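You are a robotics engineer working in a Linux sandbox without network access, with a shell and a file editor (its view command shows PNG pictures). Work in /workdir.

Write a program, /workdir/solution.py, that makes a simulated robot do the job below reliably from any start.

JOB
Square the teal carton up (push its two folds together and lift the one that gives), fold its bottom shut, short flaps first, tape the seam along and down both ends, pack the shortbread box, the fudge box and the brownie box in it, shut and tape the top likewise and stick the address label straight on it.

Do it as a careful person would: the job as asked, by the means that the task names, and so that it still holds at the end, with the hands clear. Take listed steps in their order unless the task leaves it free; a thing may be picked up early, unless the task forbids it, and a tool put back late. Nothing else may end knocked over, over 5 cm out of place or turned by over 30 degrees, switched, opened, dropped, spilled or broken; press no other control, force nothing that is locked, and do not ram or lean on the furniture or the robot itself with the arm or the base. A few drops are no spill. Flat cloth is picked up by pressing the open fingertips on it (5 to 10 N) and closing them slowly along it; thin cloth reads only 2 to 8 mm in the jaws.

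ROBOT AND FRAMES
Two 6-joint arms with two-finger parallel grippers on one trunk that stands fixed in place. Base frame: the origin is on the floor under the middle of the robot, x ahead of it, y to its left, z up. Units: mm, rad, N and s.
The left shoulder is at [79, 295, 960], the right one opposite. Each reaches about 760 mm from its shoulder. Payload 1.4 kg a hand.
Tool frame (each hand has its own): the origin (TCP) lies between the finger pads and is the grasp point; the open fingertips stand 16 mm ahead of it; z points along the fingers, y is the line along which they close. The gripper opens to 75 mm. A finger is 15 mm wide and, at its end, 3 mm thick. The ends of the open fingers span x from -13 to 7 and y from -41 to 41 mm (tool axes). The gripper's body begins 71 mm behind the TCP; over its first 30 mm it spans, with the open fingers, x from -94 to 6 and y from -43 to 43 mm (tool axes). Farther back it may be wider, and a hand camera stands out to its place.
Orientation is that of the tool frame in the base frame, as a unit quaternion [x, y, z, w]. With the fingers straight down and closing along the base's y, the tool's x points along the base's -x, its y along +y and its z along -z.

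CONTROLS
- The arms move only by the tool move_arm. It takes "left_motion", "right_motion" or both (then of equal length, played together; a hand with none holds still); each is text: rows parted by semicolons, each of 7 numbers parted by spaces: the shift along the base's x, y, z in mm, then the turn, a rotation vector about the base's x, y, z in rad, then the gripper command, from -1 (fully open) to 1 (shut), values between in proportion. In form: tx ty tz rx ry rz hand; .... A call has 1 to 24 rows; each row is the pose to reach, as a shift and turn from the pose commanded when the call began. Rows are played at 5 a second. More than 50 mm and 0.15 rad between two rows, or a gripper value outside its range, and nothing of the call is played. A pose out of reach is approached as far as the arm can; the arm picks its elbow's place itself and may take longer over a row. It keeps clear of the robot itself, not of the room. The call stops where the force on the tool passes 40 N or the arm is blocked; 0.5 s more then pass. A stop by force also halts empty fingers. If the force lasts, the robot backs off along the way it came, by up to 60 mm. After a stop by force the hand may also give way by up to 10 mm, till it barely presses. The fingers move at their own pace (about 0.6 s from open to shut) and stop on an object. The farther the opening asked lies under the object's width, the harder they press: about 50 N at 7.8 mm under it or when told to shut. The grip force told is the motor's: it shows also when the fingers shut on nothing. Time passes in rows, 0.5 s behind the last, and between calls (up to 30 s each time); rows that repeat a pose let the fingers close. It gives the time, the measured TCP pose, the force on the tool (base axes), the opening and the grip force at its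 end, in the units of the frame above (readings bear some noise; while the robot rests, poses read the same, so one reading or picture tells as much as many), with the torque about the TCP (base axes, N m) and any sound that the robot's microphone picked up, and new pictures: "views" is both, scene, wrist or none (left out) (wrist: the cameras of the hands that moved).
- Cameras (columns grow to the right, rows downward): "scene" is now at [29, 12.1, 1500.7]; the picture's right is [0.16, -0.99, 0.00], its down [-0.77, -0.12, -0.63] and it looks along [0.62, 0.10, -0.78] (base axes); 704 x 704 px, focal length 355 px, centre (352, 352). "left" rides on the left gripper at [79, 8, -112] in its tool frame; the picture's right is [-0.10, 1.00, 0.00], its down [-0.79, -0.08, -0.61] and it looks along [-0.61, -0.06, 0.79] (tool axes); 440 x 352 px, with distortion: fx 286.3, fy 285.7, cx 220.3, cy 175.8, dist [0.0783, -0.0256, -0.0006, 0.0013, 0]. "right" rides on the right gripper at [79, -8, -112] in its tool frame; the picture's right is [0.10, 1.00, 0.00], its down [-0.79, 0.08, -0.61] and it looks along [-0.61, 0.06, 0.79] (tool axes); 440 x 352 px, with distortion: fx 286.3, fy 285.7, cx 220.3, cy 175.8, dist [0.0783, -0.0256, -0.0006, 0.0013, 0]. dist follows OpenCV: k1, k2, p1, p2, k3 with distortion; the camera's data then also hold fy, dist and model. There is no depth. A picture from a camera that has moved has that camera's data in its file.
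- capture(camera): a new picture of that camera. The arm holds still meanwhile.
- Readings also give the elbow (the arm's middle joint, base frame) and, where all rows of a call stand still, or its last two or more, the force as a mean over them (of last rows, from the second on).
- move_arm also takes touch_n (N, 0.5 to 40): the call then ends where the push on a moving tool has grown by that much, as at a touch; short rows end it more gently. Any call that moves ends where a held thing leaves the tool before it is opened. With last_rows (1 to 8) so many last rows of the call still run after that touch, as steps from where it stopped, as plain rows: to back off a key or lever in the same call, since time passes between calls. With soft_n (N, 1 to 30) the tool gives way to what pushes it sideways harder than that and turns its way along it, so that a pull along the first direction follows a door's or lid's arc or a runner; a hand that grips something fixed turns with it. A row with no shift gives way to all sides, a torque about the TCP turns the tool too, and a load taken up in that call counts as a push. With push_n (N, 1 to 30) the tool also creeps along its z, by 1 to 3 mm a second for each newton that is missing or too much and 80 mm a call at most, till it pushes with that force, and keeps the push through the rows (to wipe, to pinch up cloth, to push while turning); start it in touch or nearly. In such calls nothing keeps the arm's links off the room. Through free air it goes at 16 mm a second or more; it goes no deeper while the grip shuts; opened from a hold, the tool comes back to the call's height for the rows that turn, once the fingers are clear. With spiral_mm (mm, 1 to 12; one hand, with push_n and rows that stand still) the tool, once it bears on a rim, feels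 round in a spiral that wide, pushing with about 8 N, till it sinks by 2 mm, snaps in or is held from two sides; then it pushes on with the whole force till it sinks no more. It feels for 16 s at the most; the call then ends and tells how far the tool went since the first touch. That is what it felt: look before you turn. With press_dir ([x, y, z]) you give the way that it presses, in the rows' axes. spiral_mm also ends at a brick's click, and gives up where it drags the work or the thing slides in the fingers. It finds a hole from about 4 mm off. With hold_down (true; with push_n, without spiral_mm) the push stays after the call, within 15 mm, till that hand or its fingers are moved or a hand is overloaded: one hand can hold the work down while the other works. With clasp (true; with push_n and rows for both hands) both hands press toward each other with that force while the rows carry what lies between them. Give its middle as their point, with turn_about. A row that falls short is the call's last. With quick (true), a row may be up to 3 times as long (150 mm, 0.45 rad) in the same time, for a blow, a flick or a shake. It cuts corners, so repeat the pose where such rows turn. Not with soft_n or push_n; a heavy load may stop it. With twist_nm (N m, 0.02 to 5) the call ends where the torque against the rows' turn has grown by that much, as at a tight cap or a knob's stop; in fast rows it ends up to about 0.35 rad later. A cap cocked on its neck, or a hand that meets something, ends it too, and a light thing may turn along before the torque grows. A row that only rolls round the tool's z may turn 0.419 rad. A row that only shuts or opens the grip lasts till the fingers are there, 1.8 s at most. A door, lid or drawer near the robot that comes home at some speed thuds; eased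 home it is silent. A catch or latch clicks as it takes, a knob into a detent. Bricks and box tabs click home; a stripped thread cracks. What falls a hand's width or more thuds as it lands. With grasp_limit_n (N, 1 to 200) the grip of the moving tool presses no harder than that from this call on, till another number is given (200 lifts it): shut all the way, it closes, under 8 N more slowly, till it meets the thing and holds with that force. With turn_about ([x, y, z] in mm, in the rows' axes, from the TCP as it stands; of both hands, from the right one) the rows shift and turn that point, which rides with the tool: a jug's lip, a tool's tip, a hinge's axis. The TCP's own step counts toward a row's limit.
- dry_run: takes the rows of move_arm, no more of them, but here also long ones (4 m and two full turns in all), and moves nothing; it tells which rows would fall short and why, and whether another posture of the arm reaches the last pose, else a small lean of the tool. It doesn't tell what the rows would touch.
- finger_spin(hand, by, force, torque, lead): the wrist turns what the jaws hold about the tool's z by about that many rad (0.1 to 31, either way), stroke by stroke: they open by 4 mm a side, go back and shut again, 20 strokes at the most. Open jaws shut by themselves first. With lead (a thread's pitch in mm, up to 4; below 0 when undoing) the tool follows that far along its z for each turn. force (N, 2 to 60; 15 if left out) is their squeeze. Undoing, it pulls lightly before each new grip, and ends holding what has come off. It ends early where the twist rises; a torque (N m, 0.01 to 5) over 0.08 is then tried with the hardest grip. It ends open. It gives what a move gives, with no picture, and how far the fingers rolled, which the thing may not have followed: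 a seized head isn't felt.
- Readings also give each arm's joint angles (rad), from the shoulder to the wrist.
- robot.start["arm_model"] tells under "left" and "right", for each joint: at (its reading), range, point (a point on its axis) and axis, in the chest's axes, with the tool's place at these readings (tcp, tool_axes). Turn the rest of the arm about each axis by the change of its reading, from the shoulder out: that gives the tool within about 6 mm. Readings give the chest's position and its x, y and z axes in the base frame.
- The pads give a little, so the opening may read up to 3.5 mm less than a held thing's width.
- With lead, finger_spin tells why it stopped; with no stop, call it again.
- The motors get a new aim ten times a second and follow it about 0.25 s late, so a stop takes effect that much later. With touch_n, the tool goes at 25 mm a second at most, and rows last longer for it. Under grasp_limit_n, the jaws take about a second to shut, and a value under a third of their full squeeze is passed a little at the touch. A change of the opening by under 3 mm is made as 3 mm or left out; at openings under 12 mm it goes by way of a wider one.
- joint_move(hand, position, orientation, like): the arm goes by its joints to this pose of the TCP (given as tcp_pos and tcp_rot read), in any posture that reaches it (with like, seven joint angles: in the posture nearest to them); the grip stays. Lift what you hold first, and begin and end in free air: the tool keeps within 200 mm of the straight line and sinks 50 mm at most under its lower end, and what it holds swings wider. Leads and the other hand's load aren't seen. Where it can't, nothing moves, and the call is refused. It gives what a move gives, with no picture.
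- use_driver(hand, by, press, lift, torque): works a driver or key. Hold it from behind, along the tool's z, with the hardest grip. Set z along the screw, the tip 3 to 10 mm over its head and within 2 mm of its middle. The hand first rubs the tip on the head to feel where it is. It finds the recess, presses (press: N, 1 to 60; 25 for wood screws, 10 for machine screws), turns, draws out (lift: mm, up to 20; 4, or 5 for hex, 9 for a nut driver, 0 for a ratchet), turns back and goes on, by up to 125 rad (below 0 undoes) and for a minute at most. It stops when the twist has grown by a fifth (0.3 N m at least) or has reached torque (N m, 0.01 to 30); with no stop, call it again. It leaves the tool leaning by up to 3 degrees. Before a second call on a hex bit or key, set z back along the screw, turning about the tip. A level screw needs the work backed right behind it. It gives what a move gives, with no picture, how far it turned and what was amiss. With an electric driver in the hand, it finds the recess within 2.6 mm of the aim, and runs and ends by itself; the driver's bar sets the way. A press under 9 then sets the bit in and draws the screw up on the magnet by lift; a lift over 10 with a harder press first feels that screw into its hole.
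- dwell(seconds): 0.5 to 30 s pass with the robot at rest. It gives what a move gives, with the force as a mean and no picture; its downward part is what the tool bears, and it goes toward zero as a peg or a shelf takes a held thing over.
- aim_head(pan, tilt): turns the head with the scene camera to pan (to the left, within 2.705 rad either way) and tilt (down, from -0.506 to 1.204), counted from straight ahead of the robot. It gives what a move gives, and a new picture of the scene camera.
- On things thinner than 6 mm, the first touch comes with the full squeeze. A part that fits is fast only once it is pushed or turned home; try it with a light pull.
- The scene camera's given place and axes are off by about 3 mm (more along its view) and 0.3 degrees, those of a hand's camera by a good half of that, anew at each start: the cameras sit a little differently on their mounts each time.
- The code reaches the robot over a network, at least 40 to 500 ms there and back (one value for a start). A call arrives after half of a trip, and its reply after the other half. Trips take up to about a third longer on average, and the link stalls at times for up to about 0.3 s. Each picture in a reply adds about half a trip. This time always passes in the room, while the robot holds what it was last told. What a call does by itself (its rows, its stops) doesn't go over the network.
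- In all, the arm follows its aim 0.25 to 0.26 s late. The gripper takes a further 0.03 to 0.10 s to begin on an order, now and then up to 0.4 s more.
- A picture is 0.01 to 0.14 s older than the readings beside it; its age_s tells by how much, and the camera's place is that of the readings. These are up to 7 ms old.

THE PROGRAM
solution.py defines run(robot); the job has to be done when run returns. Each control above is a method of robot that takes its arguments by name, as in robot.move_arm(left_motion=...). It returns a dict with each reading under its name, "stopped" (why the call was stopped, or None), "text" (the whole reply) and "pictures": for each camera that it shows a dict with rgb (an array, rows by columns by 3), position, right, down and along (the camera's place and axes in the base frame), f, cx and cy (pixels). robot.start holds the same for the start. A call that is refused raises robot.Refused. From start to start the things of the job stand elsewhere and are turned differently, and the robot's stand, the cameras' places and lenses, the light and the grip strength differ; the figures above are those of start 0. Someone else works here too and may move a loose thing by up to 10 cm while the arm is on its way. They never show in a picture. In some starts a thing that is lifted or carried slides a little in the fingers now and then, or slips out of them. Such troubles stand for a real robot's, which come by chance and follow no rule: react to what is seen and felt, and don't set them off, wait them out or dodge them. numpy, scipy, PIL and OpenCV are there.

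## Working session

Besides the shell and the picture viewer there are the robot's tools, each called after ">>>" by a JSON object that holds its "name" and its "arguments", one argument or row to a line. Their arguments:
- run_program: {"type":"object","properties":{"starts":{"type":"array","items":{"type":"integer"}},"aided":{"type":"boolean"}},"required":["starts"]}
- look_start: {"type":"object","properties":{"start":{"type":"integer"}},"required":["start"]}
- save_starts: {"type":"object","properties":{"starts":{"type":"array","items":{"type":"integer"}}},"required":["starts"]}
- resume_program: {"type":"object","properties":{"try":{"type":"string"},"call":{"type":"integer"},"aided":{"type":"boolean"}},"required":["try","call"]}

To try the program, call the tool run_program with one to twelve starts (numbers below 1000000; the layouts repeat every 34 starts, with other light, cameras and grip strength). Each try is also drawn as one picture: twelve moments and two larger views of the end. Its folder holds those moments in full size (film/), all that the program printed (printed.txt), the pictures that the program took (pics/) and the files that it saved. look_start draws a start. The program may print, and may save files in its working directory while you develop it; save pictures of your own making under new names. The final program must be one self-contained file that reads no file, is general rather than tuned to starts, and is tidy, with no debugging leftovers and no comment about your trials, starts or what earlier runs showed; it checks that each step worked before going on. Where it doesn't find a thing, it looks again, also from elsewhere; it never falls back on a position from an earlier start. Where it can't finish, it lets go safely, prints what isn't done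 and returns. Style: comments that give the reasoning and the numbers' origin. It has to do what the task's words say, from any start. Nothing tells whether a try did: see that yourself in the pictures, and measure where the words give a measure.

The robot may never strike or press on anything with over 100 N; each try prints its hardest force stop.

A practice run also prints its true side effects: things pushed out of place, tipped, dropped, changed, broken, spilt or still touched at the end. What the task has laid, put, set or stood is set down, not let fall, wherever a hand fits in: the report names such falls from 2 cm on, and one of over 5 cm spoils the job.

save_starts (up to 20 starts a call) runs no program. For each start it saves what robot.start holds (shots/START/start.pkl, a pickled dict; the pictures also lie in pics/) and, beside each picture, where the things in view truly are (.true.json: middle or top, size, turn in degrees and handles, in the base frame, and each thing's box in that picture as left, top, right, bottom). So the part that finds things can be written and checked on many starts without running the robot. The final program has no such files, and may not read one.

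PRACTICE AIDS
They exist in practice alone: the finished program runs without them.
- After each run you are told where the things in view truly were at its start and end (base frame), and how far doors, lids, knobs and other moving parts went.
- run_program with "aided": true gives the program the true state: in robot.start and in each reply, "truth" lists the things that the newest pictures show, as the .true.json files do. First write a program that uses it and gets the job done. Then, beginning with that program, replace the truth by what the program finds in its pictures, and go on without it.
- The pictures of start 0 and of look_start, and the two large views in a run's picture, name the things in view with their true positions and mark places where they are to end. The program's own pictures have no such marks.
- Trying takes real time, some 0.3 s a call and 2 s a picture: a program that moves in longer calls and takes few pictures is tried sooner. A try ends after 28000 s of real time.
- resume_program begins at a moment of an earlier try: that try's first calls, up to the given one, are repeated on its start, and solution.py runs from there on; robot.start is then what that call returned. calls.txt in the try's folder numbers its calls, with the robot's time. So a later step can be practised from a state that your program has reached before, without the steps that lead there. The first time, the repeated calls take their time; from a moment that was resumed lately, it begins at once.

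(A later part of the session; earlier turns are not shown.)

```bash
cd /workdir; cat v2/z_dev.py; cat tmp/mk.sh; cat tmp/sweep.py
```

```text
import pickle,traceback,builtins
from scipy.optimize import least_squares
np.set_printoptions(precision=2,suppress=True,linewidth=170)
I=lambda v: ','.join('%d'%round(x) for x in np.ravel(v))
MARK=None; UPTO=99
LOGF=open('log.txt','a'); JOB=[None]; LOOKED=[]; TRUTH={}
def log(*a): builtins.print('%d'%JOB[0].arms.robot.n,*a,file=LOGF,flush=True)
class Count:
    def __init__(s,r,n=0): s.r=r; s.n=n; s.start=r.start; s.Refused=r.Refused
    def __getattr__(s,k):
        def f(**kw):
            s.n+=1; r=getattr(s.r,k)(**kw); h=[l for l in r['text'].splitlines() if l.startswith('heard')]
            if h and 'rip' not in h[0] or r.get('stopped'): log('   !',r.get('stopped'),*h)
            for l in r['text'].splitlines():
                if 'leant' in l or 'out of reach' in l: log('   !',l[:150])
            if r.get('truth') is not None and k=='capture': TRUTH.clear(); TRUTH.update({t['name']:t for t in r['truth']})
            return r
        return f
CLS={'Key':Key,'Block':Block,'Carton':Carton}
def pack(o):
    if isinstance(o,dict): return {k:pack(v) for k,v in o.items()}
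    if isinstance(o,list): return [pack(v) for v in o]
    if type(o).__name__ in CLS: return ('@',type(o).__name__,vars(o))
    return o
def unpack(o):
    if isinstance(o,dict): return {k:unpack(v) for k,v in o.items()}
    if isinstance(o,list): return [unpack(v) for v in o]
    if isinstance(o,tuple) and len(o)==3 and isinstance(o[0],str) and o[0]=='@': x=object.__new__(CLS[o[1]]); x.__dict__.update(o[2]); return x
    return o
def state(job):
    return pack({'arms':{k:v for k,v in vars(job.arms).items() if k not in('robot','reading')},'job':{k:v for k,v in vars(job).items() if k not in('arms','eyes','view')},'error':job.eyes.error,'reading':{k:v for k,v in job.arms.reading.items() if k.startswith(('left_','right_'))}})
OPP={'front':'back','back':'front','left':'right','right':'left'}
def true_carton(T,c0):
    out=[]
    for swap in (0,1):
        c=c0.but(); P={}; name=lambda w: OPP[w] if swap else w
        for n,t in T.items():
            w=n.split()
            if not n.startswith('teal carton') or 'centre' not in t: continue
            if n.endswith('flap'): k=(TOP if w[3]=='top' else BOTTOM),name(w[2]); c.flaps[k]=rad(t['now']); P[k]=t['centre']
            elif n.endswith('wall'): c.shear=rad(180-t['now'] if w[2]=='back' else t['now']); P[name(w[2])]=t['centre']
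            elif n=='teal carton': P[name('front')]=t['centre']
        def res(v):
            B=c.but(x=v[0],y=v[1],yaw=v[2]).panels()
            return np.r_[np.ravel([B[k].middle[:2]-p[:2] for k,p in P.items()]),0.01*(v[0]-c0.x),0.01*(v[1]-c0.y),3*(v[2]-c0.yaw)]
        r=least_squares(res,[c.x,c.y,c.yaw]); out.append((r.cost+50*abs(r.x[2]-c0.yaw),c.but(x=r.x[0],y=r.x[1],yaw=r.x[2])))
    return min(out,key=lambda o:o[0])[1]
def true_pose(T,c0):
    c=Carton(0,0,0,0,np.pi/2); P={}
    for n,t in T.items():
        w=n.split()
        if not n.startswith('teal carton') or 'centre' not in t: continue
        if n.endswith('flap'): k=(TOP if w[3]=='top' else BOTTOM),OPP[w[2]]; c.flaps[k]=rad(t['now']); P[k]=t['centre']
        elif n.endswith('wall'): P[OPP[w[2]]]=t['centre']
        elif n=='teal carton': P['back']=t['centre']
    if len(P)<3: return None
    B=c.own_panels(); a=vec([B[k].middle-c.rise/2 for k in P]); b=vec(list(P.values()))
    r,e=Rotation.align_vectors(b-b.mean(0),a-a.mean(0)); R=r.as_matrix()
    return b.mean(0)-R@a.mean(0),R,'%d/%.0f'%(len(P),e)
def tell(c):
    e=upper_end(c); return '%s y%.0f t%d s%.0f f%s'%(I(c.middle[:2]),np.degrees(c.yaw),c.turns,np.degrees(c.shear),I(np.degrees([c.flaps[e if c.turns%2 else BOTTOM,w] for w in WALLS])))
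def true_place(name):
    T=TRUTH
    if name in BOXES and name in T: return I([*T[name]['centre'],T[name]['yaw'],T[name].get('tilt',0)])
    if name=='label' and 'address label' in T: t=T['address label']; return I([*t['centre'],t['yaw']+90])
    if name=='tape gun' and 'red tape gun' in T: t=T['red tape gun']; return I([*(vec(t['centre'])+spin(2,rad(t['yaw']))@(GUN_CENTRE-vec(-141,46,0))),t['yaw']])
def wrapf(owner,name,after=None,before=None):
    f=getattr(owner,name) if owner else globals()[name]
    def g(*a,**k):
        if before: before(*a,**k)
        r=f(*a,**k)
        if after: after(r,*a,**k)
        return r
    setattr(owner,name,g) if owner else globals().__setitem__(name,g)
def looked(v,eyes,cam='scene'):
    LOOKED.append(dict(n=eyes.arms.robot.n,cam=cam,truth=dict(TRUTH),state=pickle.dumps(state(JOB[0])),pic={k:(cv2.imencode('.png',np.asarray(x))[1] if k=='rgb' else x) for k,x in eyes.arms.reading['pictures'][cam].items()}))
    pickle.dump(LOOKED[-1],open('look_%04d.pkl'%LOOKED[-1]['n'],'wb')); LOOKED.clear()
wrapf(Eyes,'look',looked)
wrapf(Eyes,'calibrate',lambda r,e,*a: log('calib',tell(r[0]),'true',tell(true_carton(TRUTH,r[0])),I(100*r[1]),e.error['scene'][:3].round(1),*[np.degrees(e.arms.zero[h]).round(1) for h in HANDS]))
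wrapf(None,'fit_carton',lambda r,v,c,span,turn: log('  carton',span,'%.2f'%r[1],tell(r[0]),'true',tell(true_carton(TRUTH,r[0]))))
wrapf(None,'fit',lambda r,v,m,around,span,turn: span in(20,30,40) and log('  fit',v.camera,span,I([*r[0][:2],np.degrees(r[0][2])]),'%.2f %.2f'%(r[1],v.coverage(m(*r[0])))))
placed=lambda name: name in JOB[0].places and I([*JOB[0].places[name][:2],np.degrees(JOB[0].places[name][2])])
wrapf(Job,'locate',lambda r,j,name: log('locate',name,placed(name),'true',true_place(name)))
wrapf(Job,'look_again',lambda r,j,h,name,*a: log('again',h,name,placed(name),'true',true_place(name)))
wrapf(Job,'hold',before=lambda j,h,w,what,**k: log('  hold',what,j.arms.opening(h)))
wrapf(Job,'see_label',lambda r,j: log('label',I([*r.middle[:2],np.degrees(azimuth(r.R[:,0]))]),'carton',tell(j.c),'true',true_place('label')))
wrapf(None,'taped',lambda r,v,c: log('taped',r,*[I([100*v.amount('teal',[lid(c)+tape_axes(c)@vec(x+dx,y,0) for dx in (-15,0,15) for y in ys]) for ys in ((-8,0,8),(-52,-44,44,52))]) for x in (-80,0,80)]))
wrapf(None,'stands_up',lambda r,v,c: log('  stands %.2f'%r))
wrapf(Job,'run_tape',lambda r,j: log('strip good',r))
wrapf(Roller,'go',lambda r,s,x,z,p,*a,**k: log('  roll %d,%d,%d'%(x,z,np.degrees(p)),I(s.place()),*[l[6:] for l in s.arms.reading['text'].splitlines() if l.startswith('heard')]))
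for nm in 'slide_flat draw_nearer relay pry_flap swing lay_down stand_upright stand centre bend fold_short pivot_gun take_gun put_back shut_long run_tape pack_box take_label let_go'.split():
    if hasattr(Job,nm): wrapf(Job,nm,before=lambda j,*a,nm=nm: log(nm.upper(),*[x for x in a if isinstance(x,str)]))
for nm,pick in dict(plan_pry=lambda r:I(r[1]),plan_slide=lambda r:I(r[1]),plan_swing=lambda r:(I(np.degrees(r[0][:5])),r[1],I(r[2])),plan_pivot=lambda r:I(r[1]),plan_bend=lambda r:(r[0],I(r[2])),plan_short=lambda r:I(r[1]),plan_lay_down=lambda r:I(r[1]),plan_upright=lambda r:(r[0],I(r[2]),r[3]),plan_steady=lambda r:I(r[1]),plan_rake=lambda r:(r[0],r[1],I(r[2])),plan_pack=lambda r:(r[0],I(r[2])),plan_label=lambda r:(r[0],I(r[2])),plan_relay=lambda r:r and (int(r[0]),r[1],r[2],r[3].round(2).tolist(),I(r[4].middle))).items():
    wrapf(None,nm,lambda r,*a,nm=nm,pick=pick,**k: log('  ',nm,pick(r)))
VERB=[0]
wrapf(Job,'run_tape',before=lambda j: log('  seam tip',I(j.arms.pose('left')[0]-j.arms.goal['left'].p),j.arms.opening('left'),j.arms.goal['left'].width))
def moved(r,arms,*a,**k):
    if VERB[0]:
        for h in HANDS:
            if h in k: g=arms.goal[h]; p,R=arms.pose(h); log('     ',h,'goal',I(g.p),'miss',I(p-g.p),I(np.degrees(to_vector(R@g.R.T))),'F',I(g.force),'w',arms.opening(h))
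        if VERB[0]>1:
            JOB[0].eyes.look(); P=true_pose(TRUTH,JOB[0].c)
            log('        true',P and (I(P[0]),'yaw %d roll %d turn %d'%tuple(np.degrees([azimuth(P[1][:,0]),np.arcsin(P[1][2,0]),np.arctan2(-P[1][2,1],P[1][2,2])])),P[2],[I((arms.pose(h)[0]-P[0])@P[1]) for h in HANDS]))
wrapf(Arms,'move',moved)
wrapf(Job,'see_tumbled',lambda r,j,*a,**k: log('tumbled',tell(j.c)))
wrapf(Job,'let_go',before=lambda *a:VERB.__setitem__(0,0))
wrapf(None,'short_state',lambda r,c,h,tip: log('     ',h[0],I([np.degrees(r[0]),r[1]]),I(JOB[0].arms.goal[h].force)))
def print(*a,**k):
    builtins.print(*a,**k)
    if JOB[0]: log('PRINT',*a)
def run(robot):
    first=0
    if MARK is None: job=Job(Count(robot))
    else:
        n,first,st=pickle.loads(MARK); st=unpack(st); r=Count(robot,n); r.start={**st['reading'],**robot.start}
        job=Job(r); job.arms.__dict__.update(st['arms']); job.__dict__.update(st['job']); job.eyes.error=st['error']
    JOB[0]=job; done=[]
    if MARK is not None:
        if job.flat is None and first<3: job.choose_places()
        if job.corner is None: job.corner=vec(job.edge,job.places['tape gun'][1]-70)
        if norm(job.arms.goal['left'].p-REST['left'].p)+norm(job.arms.goal['right'].p-REST['right'].p)<2: job.view=job.eyes.look()
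        else: job.park(); job.view=job.eyes.look()
    try:
        if 'prelude' in globals(): prelude(job)
        for i,(name,step) in enumerate(job.steps()):
            if first<=i<UPTO:
                log('=====',i,name,job.arms.reading.get('clock')); step(); done.append('%d:%d'%(i+1,job.arms.robot.n))
                pickle.dump((job.arms.robot.n,i+1,state(job)),open('mark_%d.pkl'%(i+1),'wb'))
    except Exception as e:
        print('TROUBLE',repr(e),[(f.name,f.lineno) for f in traceback.extract_tb(e.__traceback__) if f.name not in('g','<lambda>','run','attempt')])
    print(*done)
    job.arms.robot.aim_head(pan=0,tilt=-0.5)
#!/bin/bash
# mk.sh [upto] [markfile] [extra]
cd /workdir; cat v2/[a-h]_*.py v2/z_dev.py $3 > solution.py
echo "UPTO=${1:-99}" >> solution.py
if [ -n "$2" ]; then python3 -c "print('MARK=%r'%open('$2','rb').read())" >> solution.py; fi
python3 -m py_compile solution.py
"""planning-only run of the Job on the layouts: perfect arms, believed = true"""
import sys,traceback
exec(open('/workdir/tmp/lib2.py').read())
class Fake:
    def __init__(s,n):
        s.start=pickle.load(open(f'/workdir/shots/{n}/start.pkl','rb')); s.t=0
        s.P={h:(vec(s.start[h+'_tcp_pos']),Rotation.from_quat(s.start[h+'_tcp_rot']).as_matrix(),-1) for h in SIDE}
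    def rep(s):
        r={'stopped':None,'text':'heard rip'}
        for h,(p,R,g) in s.P.items():
            q,_=inverse(h,p+16*R[:,2],R); k=SIDE[h]
            if s.arms and s.arms.pending.get(h) is not None: q=s.arms.pending[h]
            r.update({h+'_tcp_pos':p,h+'_tcp_rot':Rotation.from_matrix(R).as_quat(),h+'_grip_width':37.5*(1-g),h+'_joint angles':[-k*q[0],q[1],0,q[2],q[3],k*q[4]+np.pi/2,-k*q[5]]})
        return r
    arms=None
    def move_arm(s,**kw):
        for h in SIDE:
            if h+'_motion' in kw:
                rows=kw[h+'_motion'].split(';'); v=vec([float(x) for x in rows[-1].split()]); p,R,g=s.P[h]; s.P[h]=(p+v[:3],from_vector(v[3:6])@R,v[6])
        s.t+=0.8+len(rows)/5
        return s.rep()
    def __getattr__(s,k): return lambda **kw:s.rep()
_play=Arms.play
def play(s,rows,o): s.pending={**getattr(s,'pending',{}),**{h:solve(h,[r[-1][3]])[0][0] for h,r in rows.items()}}; s.robot.arms=s; _play(s,rows,o)
Arms.play=play
LOG=[]
def spy(name,pick):
    f=globals()[name]
    def g(*a,**k):
        r=f(*a,**k); m=pick(r,a)
        if m is not None: LOG.append((name[5:9],m))
        return r
    globals()[name]=g
mn=lambda m:int(np.min(m))
spy('plan_pry',lambda r,a:mn(r[1])); spy('plan_swing',lambda r,a:mn(r[2])); spy('plan_bend',lambda r,a:mn(r[2])); spy('plan_short',lambda r,a:mn(r[1])); spy('plan_lay_down',lambda r,a:mn(r[1])); spy('plan_upright',lambda r,a:r[0][0]+str(mn(r[2]))+' '+I(r[3]*(1,57,100))); spy('plan_steady',lambda r,a:mn(r[1]))
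spy('plan_rake',lambda r,a:'%d,%d'%(mn(r[2]),57*r[1][0])); spy('plan_pack',lambda r,a:mn(r[2])); spy('plan_press',lambda r,a:mn(r[1])); spy('plan_slide',lambda r,a:'%d'%mn(r[1])); spy('plan_label',lambda r,a:mn(r[2])); spy('plan_pivot',lambda r,a:mn(r[1]))
spy('plan_relay',lambda r,a:r and '%s%s>%s:%d'%(a[1][0],r[1][0].upper(),I(r[4].middle[:2]),r[0]))
FL=['']
class Dry(Job):
    def make_room(s): f=s.flat; FL[0]=I([*f.middle[:2],57.3*f.yaw])+' gun '+I(s.places['tape gun'][:2])+'>'+I(s.gun_work*(1,1,57))+' gap %d'%min(footprint(f).gap(b) for b in solid('tape gun',s.gun_work)); Job.make_room(s)
    def setup(s,n):
        C,B=layout(n); T=LAY[n]; s.edge=T['swirl lollipop']['centre'][0]-158+6; s.c=C; yn=T['swirl lollipop']['centre'][1]-463; yn=yn-60*(yn%50!=45)
        s.true={k:vec(*B[k].middle[:2],azimuth(B[k].R[:,0])) for k in BOXES}; t=T['address label']; s.true['label']=vec(*t['centre'][:2],rad(t['yaw']+90))
        rng=np.random.default_rng(n); s.true['tape gun']=vec(s.edge+220,min(yn-373+rng.uniform(-15,15),C.y-365),rad(5+rng.uniform(-12,12))); s.places['tray']=vec(s.edge+220,yn+463,0); s.yn=yn
    def find_flat(s): travel(s.arms,[UNKNOWN],**REST)
    def calibrate(s,v,blocks,near):
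        for h in HANDS:
            for k in calibration_keys(h,s.c,blocks,near) if FULL else []: s.reach(blocks,**{h:k})
    def locate(s,name):
        p=s.places.pop(name,None); p=s.true[name] if p is None else p
        s.park(blocks=[UNKNOWN])
        if FULL: s.look_at(*p[:2],LOOKS[name][2],200+1.2*LOOKS[name][3])
        s.places[name]=p
    def see_tumbled(s,*st):
        s.park(blocks=[b for c in st for b in c.blocks()]); s.look_at(*st[0].middle[:2],110,380,[vec(29,12,1500)],[b for c in st for b in c.blocks()]); s.see_carton()
    def look_again(s,*a): pass
    def carton_unmoved(s): pass
    def hold(s,*a,**k): pass
    def see_label(s): s.see_carton(); return label_place(s.c)
    def see_carton(s,*st):
        st=st or [s.c]; s.park(blocks=[b for c in st for b in c.blocks()]); s.c=st[0]
    def pry_flap(s):
        keys=plan_pry(s.c,s.things())[0]; s.reach(**{h:k[0] for h,k in keys.items()}); s.arms.move(**{h:k[1:] for h,k in keys.items()}); s.c=with_flap(s.c,RAISED); s.see_carton()
    def attempt(s,step,*a,**k): return step(*a)
Eyes.look=lambda s,c='scene':None
stands_up=lambda *a:0; taped=lambda *a:True; find=lambda *a:[]; fit_carton=lambda v,c,*a:(c,1)
args=sys.argv[1:]; FULL='full' in args; upto=int(([a[2:] for a in args if a.startswith('to')]+[99])[0])
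for n in [int(a) for a in args if a.isdigit()]:
    LOG.clear(); job=Dry(Fake(n)); job.setup(n); t=time.time(); end='ok'
    try:
        for i,(name,step) in enumerate(job.steps()[:upto]): step(); LOG.append(('|',''))
    except Trouble as e: end='FAIL %s %s'%(e,[(f.name,f.lineno) for f in traceback.extract_tb(e.__traceback__)][1:-1])
    print(n,'e%d y%d'%(job.edge,job.yn),I(job.station[:2]),FL,' '.join('%s%s'%(a if a!='rela' else '',b) for a,b in LOG if a=='|' or not isinstance(b,int) or b<12 or a=='pres'),end,'%ds/%ds'%(job.arms.robot.t,time.time()-t),flush=True)
```

```bash
cd /workdir; cat runs/127_start303/printed.txt; tail -70 runs/127_start303/calls.txt | cut -c1-170; ls runs/127_start303/pics | tail -30; sed -n 1,200p v2/d_eyes.py
```

```text
trying again: the carton has moved
trying again: stopped in row 4 (right hand): the held thing left the tool; the commanded pose is now the measured one
trying again: the label is not on the carton
trying again: the label is not on the carton
trying again: the label is not on the carton
stopped: the label is not on the carton
not done: stick the label on
597 1689.9 s move_arm
598 1691.5 s move_arm
599 1691.8 s capture
600 1694.9 s move_arm
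601 1696.7 s move_arm
602 1698.4 s move_arm
603 1702.7 s move_arm
604 1706.7 s move_arm
605 1711.0 s move_arm
606 1715.3 s move_arm
607 1721.0 s move_arm
608 1722.8 s move_arm
609 1723.1 s capture
610 1729.3 s move_arm
611 1731.8 s move_arm
612 1732.1 s capture
613 1738.0 s move_arm
614 1741.1 s move_arm
615 1741.4 s capture
616 1743.2 s move_arm
617 1745.0 s move_arm
618 1749.0 s move_arm
619 1749.4 s capture
620 1750.2 s capture
621 1756.3 s move_arm
622 1757.7 s move_arm
623 1758.1 s capture
624 1761.3 s move_arm
625 1763.2 s move_arm
626 1765.2 s move_arm
627 1769.5 s move_arm
628 1773.6 s move_arm
629 1777.8 s move_arm
630 1782.1 s move_arm
631 1787.7 s move_arm
632 1789.6 s move_arm
633 1789.9 s capture
634 1796.2 s move_arm
635 1799.0 s move_arm
636 1799.4 s capture
637 1805.4 s move_arm
638 1808.4 s move_arm
639 1808.8 s capture
640 1811.0 s move_arm
641 1812.9 s move_arm
642 1816.3 s move_arm
643 1816.7 s capture
644 1817.6 s capture
645 1823.6 s move_arm
646 1825.0 s move_arm
647 1825.3 s capture
648 1828.5 s move_arm
649 1830.3 s move_arm
650 1832.1 s move_arm
651 1836.3 s move_arm
652 1840.4 s move_arm
653 1844.6 s move_arm
654 1848.9 s move_arm
655 1854.5 s move_arm
656 1856.4 s move_arm
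657 1856.7 s capture
658 1863.0 s move_arm
659 1865.8 s move_arm
660 1866.2 s capture
661 1872.2 s move_arm
662 1875.2 s move_arm
663 1875.6 s capture
664 1877.4 s move_arm
665 1879.2 s move_arm
666 1883.2 s move_arm
645_scene.json
645_scene.png
648_right.json
648_right.png
651_right.json
651_right.png
655_scene.json
655_scene.png
656_scene.json
656_scene.png
659_left.json
659_left.png
669_scene.json
669_scene.png
672_right.json
672_right.png
675_right.json
675_right.png
679_scene.json
679_scene.png
680_scene.json
680_scene.png
683_left.json
683_left.png
693_scene.json
693_scene.png
696_right.json
696_right.png
699_right.json
699_right.png


# ------------------------------------------------------------------ vision
# A thing is a list of parts: (block, colour of its two z faces, colour of its other faces).
# It is found by laying that model over the picture and drawing its outline onto the colour edges.

# Hue and its spread (degrees) and the saturation that counts in full, measured after white balance.
COLOURS = {'teal': (180, 28, 0.3), 'yellow': (47, 18, 0.3), 'pink': (335, 30, 0.14), 'blue': (213, 18, 0.17),
           'red': (2, 20, 0.3), 'tan': (29, 20, 0.25)}


def project(lens, eye, R, points):
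    fx, fy, cx, cy, (k1, k2, p1, p2, k3) = lens
    local = (points - eye) @ R
    u, v = np.moveaxis(local[..., :2] / np.maximum(local[..., 2:], 1), -1, 0)
    r2 = np.minimum(u * u + v * v, 1.5)
    gain = 1 + r2 * (k1 + r2 * (k2 + r2 * k3))
    return np.stack([fx * (u * gain + 2 * p1 * u * v + p2 * (r2 + 2 * u * u)) + cx,
                     fy * (v * gain + 2 * p2 * u * v + p1 * (r2 + 2 * v * v)) + cy], -1)


def first_hit(eye, rays, parts):
    """The colour that each ray meets first ('' for none), how many ray lengths away, and on which part."""
    R = vec([b.R for b, *_ in parts])
    start = vec([(eye - b.middle) @ b.R for b, *_ in parts])[:, None]
    half = vec([b.size / 2 for b, *_ in parts])[:, None]
    along = rays @ R + 1e-12
    enter, leave = (-np.sign(along) * half - start) / along, (np.sign(along) * half - start) / along
    depth = np.where((enter.max(2) < leave.min(2)) & (enter.max(2) > 0), enter.max(2), np.inf)
    nearest, each = depth.argmin(0), np.arange(len(rays))
    colours = np.array([part[1:] for part in parts], 'U8')[nearest, 1 * (enter[nearest, each].argmax(1) != 2)]
    return np.where(np.isfinite(depth.min(0)), colours, ''), depth.min(0), nearest


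class View:
    """A picture with its camera's corrected place; hidden marks the pixels that the arms cover."""

    def __init__(self, picture, eye, R):
        self.eye, self.R = eye, R
        # The given centre counts from the picture's corner, the array from its first pixel's middle.
        self.lens = (picture['f'], picture.get('fy', picture['f']), picture['cx'] - 0.5, picture['cy'] - 0.5, picture.get('dist', [0] * 5))
        rgb = cv2.GaussianBlur(np.float32(picture['rgb']), (0, 0), 0.6)
        # The table, the fingers and the walls are grey: they give the white balance.
        sample = rgb[::4, ::4].reshape(-1, 3)
        grey = sample[(np.ptp(sample, axis=1) < 0.25 * sample.max(1)) & (sample.min(1) > 60) & (sample.max(1) < 245)]
        cast = np.median(grey / grey.mean(1, keepdims=True), 0) if len(grey) > 100 else np.ones(3)
        # Highlights are squeezed toward pure white whatever the cast, so they are spread out again first.
        self.rgb = np.float32(np.stack([np.interp(rgb[..., i], (0, 190, 235, 255), (0, 190 / k, 245 / k ** 0.6, 300)) for i, k in enumerate(cast)], -1))
        self.hidden = np.zeros(rgb.shape[:2], np.uint8)
        self.maps = {}

    def pixels(self, points):
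        return project(self.lens, self.eye, self.R, points)

    def hide_balls(self, centres, radii):
        depth = (centres - self.eye) @ self.R[:, 2]
        for centre, radius, d in zip(centres, radii, depth):
            if d > radius + 20:
                size = self.lens[0] * (radius + 8) * norm(centre - self.eye) / d ** 2
                cv2.circle(self.hidden, tuple(np.int32(self.pixels(centre)).tolist()), int(size), 1, -1)

    def hide_hull(self, points):
        hull = cv2.convexHull(np.int32(self.pixels(points)))
        cv2.fillConvexPoly(self.hidden, hull, 1)
        cv2.polylines(self.hidden, [hull], True, 1, 9)

    def daylight(self, blue):
        """How blue the window makes the table nearby: only pale patches wider than a box's face count."""
        width = int(45 * self.lens[0] / (self.eye[2] - TABLE))
        pale = cv2.blur(np.float32(blue * (blue < 0.4)), (5, 5))
        return cv2.blur(cv2.dilate(cv2.erode(pale, np.ones((width,) * 2)), np.ones((6 * width,) * 2)), (2 * width,) * 2)

    def map(self, colour):
        """For each pixel, how much it looks like the colour (0 to 1) and how much light of that colour it has."""
        if colour not in self.maps:
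            r, g, b = cv2.split(self.rgb)
            bright = (r + g + b) / 3
            if colour == 'white':  # the tint of a highlight means little
                r, g, b = cv2.split(np.minimum(self.rgb, 250))
            across, up = r - (g + b) / 2, 0.866 * (g - b)
            strength = np.hypot(across, up) / (bright + 15)
            if colour == 'white':
                like = np.clip(1.5 - strength / 0.16, 0, 1) * np.clip(bright / 255, 0, 1) ** 2
                light = self.rgb.min(2) ** 3 / 255 ** 2  # the feeder under the label is nearly as bright
            else:
                hue, spread, full = COLOURS[colour]
                off = wrap(np.degrees(np.arctan2(up, across)) - hue, 360) / spread
                tint = self.daylight(strength * (abs(off) < 1.5)) if colour == 'blue' else 0
                like = np.clip(1.5 - 1.5 * off ** 2, 0, 1) * np.clip(1.4 * (strength - tint) / full - 0.4, 0, 1)
                light = across * np.cos(rad(hue)) + up * np.sin(rad(hue)) - tint * (bright + 15)
                if colour == 'teal':  # in daylight the bright table is bluish enough to outdo the dark card
                    light = light - abs(up)
            self.maps[colour] = np.float32(like), np.float32(np.maximum(light, 0))
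        return self.maps[colour]

    @staticmethod
    def read(image, pixels, outside=0):
        """Values at a table of pixels."""
        return cv2.remap(image, np.float32(pixels), None, cv2.INTER_LINEAR, borderValue=outside)

    def seen(self, pixels):
        return self.read(self.hidden, pixels, 1) == 0

    def outline(self, parts, spacing):
        """Points on the parts' edges, about so many pixels apart, that border on one of the colours.

        Gives for each its part, its place in that part, the way out of the colour (3D, one pixel long) and the colour.
        """
        owner, local, along = [], [], []
        for i, (block, *_) in enumerate(parts):
            scale = self.lens[0] / norm(block.middle - self.eye)
            for k in range(3):
                count = int(round(block.size[k] * scale / spacing))
                shares = (np.arange(count) + 0.5) / max(count, 1) - 0.5
                points = [np.roll([s, a, b], k) for s in shares for a in (-0.5, 0.5) for b in (-0.5, 0.5)]
                owner, local, along = owner + [i] * len(points), local + points, along + [block.R[:, k]] * len(points)
        owner, local = np.array(owner, int), vec(local).reshape(-1, 3)
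        rays = places(parts, owner, local) - self.eye
        out = unit(np.cross(vec(along).reshape(-1, 3), rays)) * norm(rays)[:, None] / self.lens[0]
        (plus, d1, _), (minus, d2, _) = [first_hit(self.eye, rays + s * 0.05 * out, parts) for s in (1, -1)]
        on_top = abs(np.minimum(d1, d2) - 1) < 0.002
        found = []
        for sign, inner, outer in ((1, minus, plus), (-1, plus, minus)):
            # Narrow gaps don't show, and narrow strips of a part mostly lie in the shade; but a flap's pale cut edge does show.
            within, _, part = first_hit(self.eye, rays - sign * 5 * unit(out), parts)
            beside, beyond = [first_hit(self.eye, rays + sign * far * out, parts)[0] for far in (0.9, 2.5)]
            keep = on_top & ~np.isin(inner, ('', 'cut')) & (inner != outer) & (within == inner) & (part == owner) & ((beyond != inner) | (beside == 'cut'))
            found.append((owner[keep], local[keep], sign * out[keep], inner[keep]))
        return [np.concatenate(column) for column in zip(*found)]

    def edges(self, parts, reach, spacing=6):
        """Where the outline's points are in the picture, looking so many pixels to both sides.

        Gives part, place, normal, the pixel found, and whether one was.
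        """
        owner, local, out, colour = self.outline(parts, spacing)
        points = places(parts, owner, local)
        here = self.pixels(points)
        normal = unit(self.pixels(points + out) - here)
        steps = np.arange(-reach - 3, reach + 3.1, 0.5)
        lines = here[:, None] + steps[:, None] * normal[:, None]
        keep = self.seen(lines)[:, len(steps) // 2 - 6:len(steps) // 2 + 7].all(1) if len(lines) else np.zeros(0, bool)
        owner, local, normal, here, lines, colour = [v[keep] for v in (owner, local, normal, here, lines, colour)]
        if not len(lines):
            return owner, local, normal, here, np.zeros(0, bool)
        like, light = np.zeros((2,) + lines.shape[:2])
        for name in set(colour):
            like[colour == name], light[colour == name] = [self.read(m, lines[colour == name]) for m in self.map(name)]

        def mean(values, side):
            return sum(values[:, 6 + side * k:len(steps) - 6 + side * k] for k in (1, 2, 3, 4)) / 4
        drop = mean(like, -1) * (mean(light, -1) - mean(light, 1)) / (mean(light, -1) + 15)
        drop = drop * self.seen(lines + 3 * normal[:, None])[:, 6:-6]
        best = np.argmax(drop * (1 - 0.3 * abs(steps[6:-6]) / reach), 1)
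        # To a fraction of a pixel, the edge is the centre of the light's fall nearby.
        around = best[:, None] + np.arange(1, 11)
        fall = np.minimum(np.diff(np.take_along_axis(light, around, 1), axis=1), 0) ** 2 + 1e-6
        shift = (fall * (steps[around[:, 1:]] - 0.25)).sum(1) / fall.sum(1)
        return owner, local, normal, here + shift[:, None] * normal, drop[np.arange(len(best)), best] > 0.15

    def likeness(self, parts, moves, grain=1.0):
        """How well the picture shows the parts' outline, for each of the moves (functions of points)."""
        owner, local, out, colour = self.outline(parts, 8 * grain)
        points, total, count = places(parts, owner, local), 0, 0
        for name in set(colour):
            like = cv2.GaussianBlur(self.map(name)[0], (0, 0), 1.2 * grain)
            inner, outer = [self.pixels(moves((points + s * grain * out)[colour == name])) for s in (-1.5, 3.5)]
            seen = self.seen(inner) & self.seen(outer)
            total = total + (seen * (self.read(like, inner) - self.read(like, outer))).sum(1)
            count = count + seen.sum(1)
        return total / np.maximum(count, 0.6 * len(points) + 1)

    def coverage(self, parts):
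        """The share of the parts' outline that is in the picture and not behind an arm."""
        owner, local, *_ = self.outline(parts, 6)
        return self.seen(self.pixels(places(parts, owner, local))[None]).mean() if len(owner) else 0.0

    def amount(self, colour, points):
        """How much the visible ones of these points look like the colour."""
        pixels = self.pixels(vec(points).reshape(1, -1, 3))
        seen = self.seen(pixels)
        return (self.read(self.map(colour)[0], pixels) * seen).sum() / max(seen.sum(), 1)


def places(parts, owner, local):
    middle, R, size = [vec([getattr(b, key) for b, *_ in parts])[owner] for key in ('middle', 'R', 'size')]
    return middle + (R @ (local * size)[..., None])[..., 0]


def refine(views, stage, first, doubt, reaches, grain=0.5, start=None):
    """The numbers that lay the model best over the pictures, and for each the share of its outline that is there.

    stage(x) gives the parts, and may place the views' cameras; doubt tells how well the first guess is known.
    """
    first, doubt = vec(first), vec(doubt)
    x = vec(first if start is None else start)
    for reach in reaches:
        parts = stage(x)
        edges = [view.edges(parts, reach) for view in views]
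```

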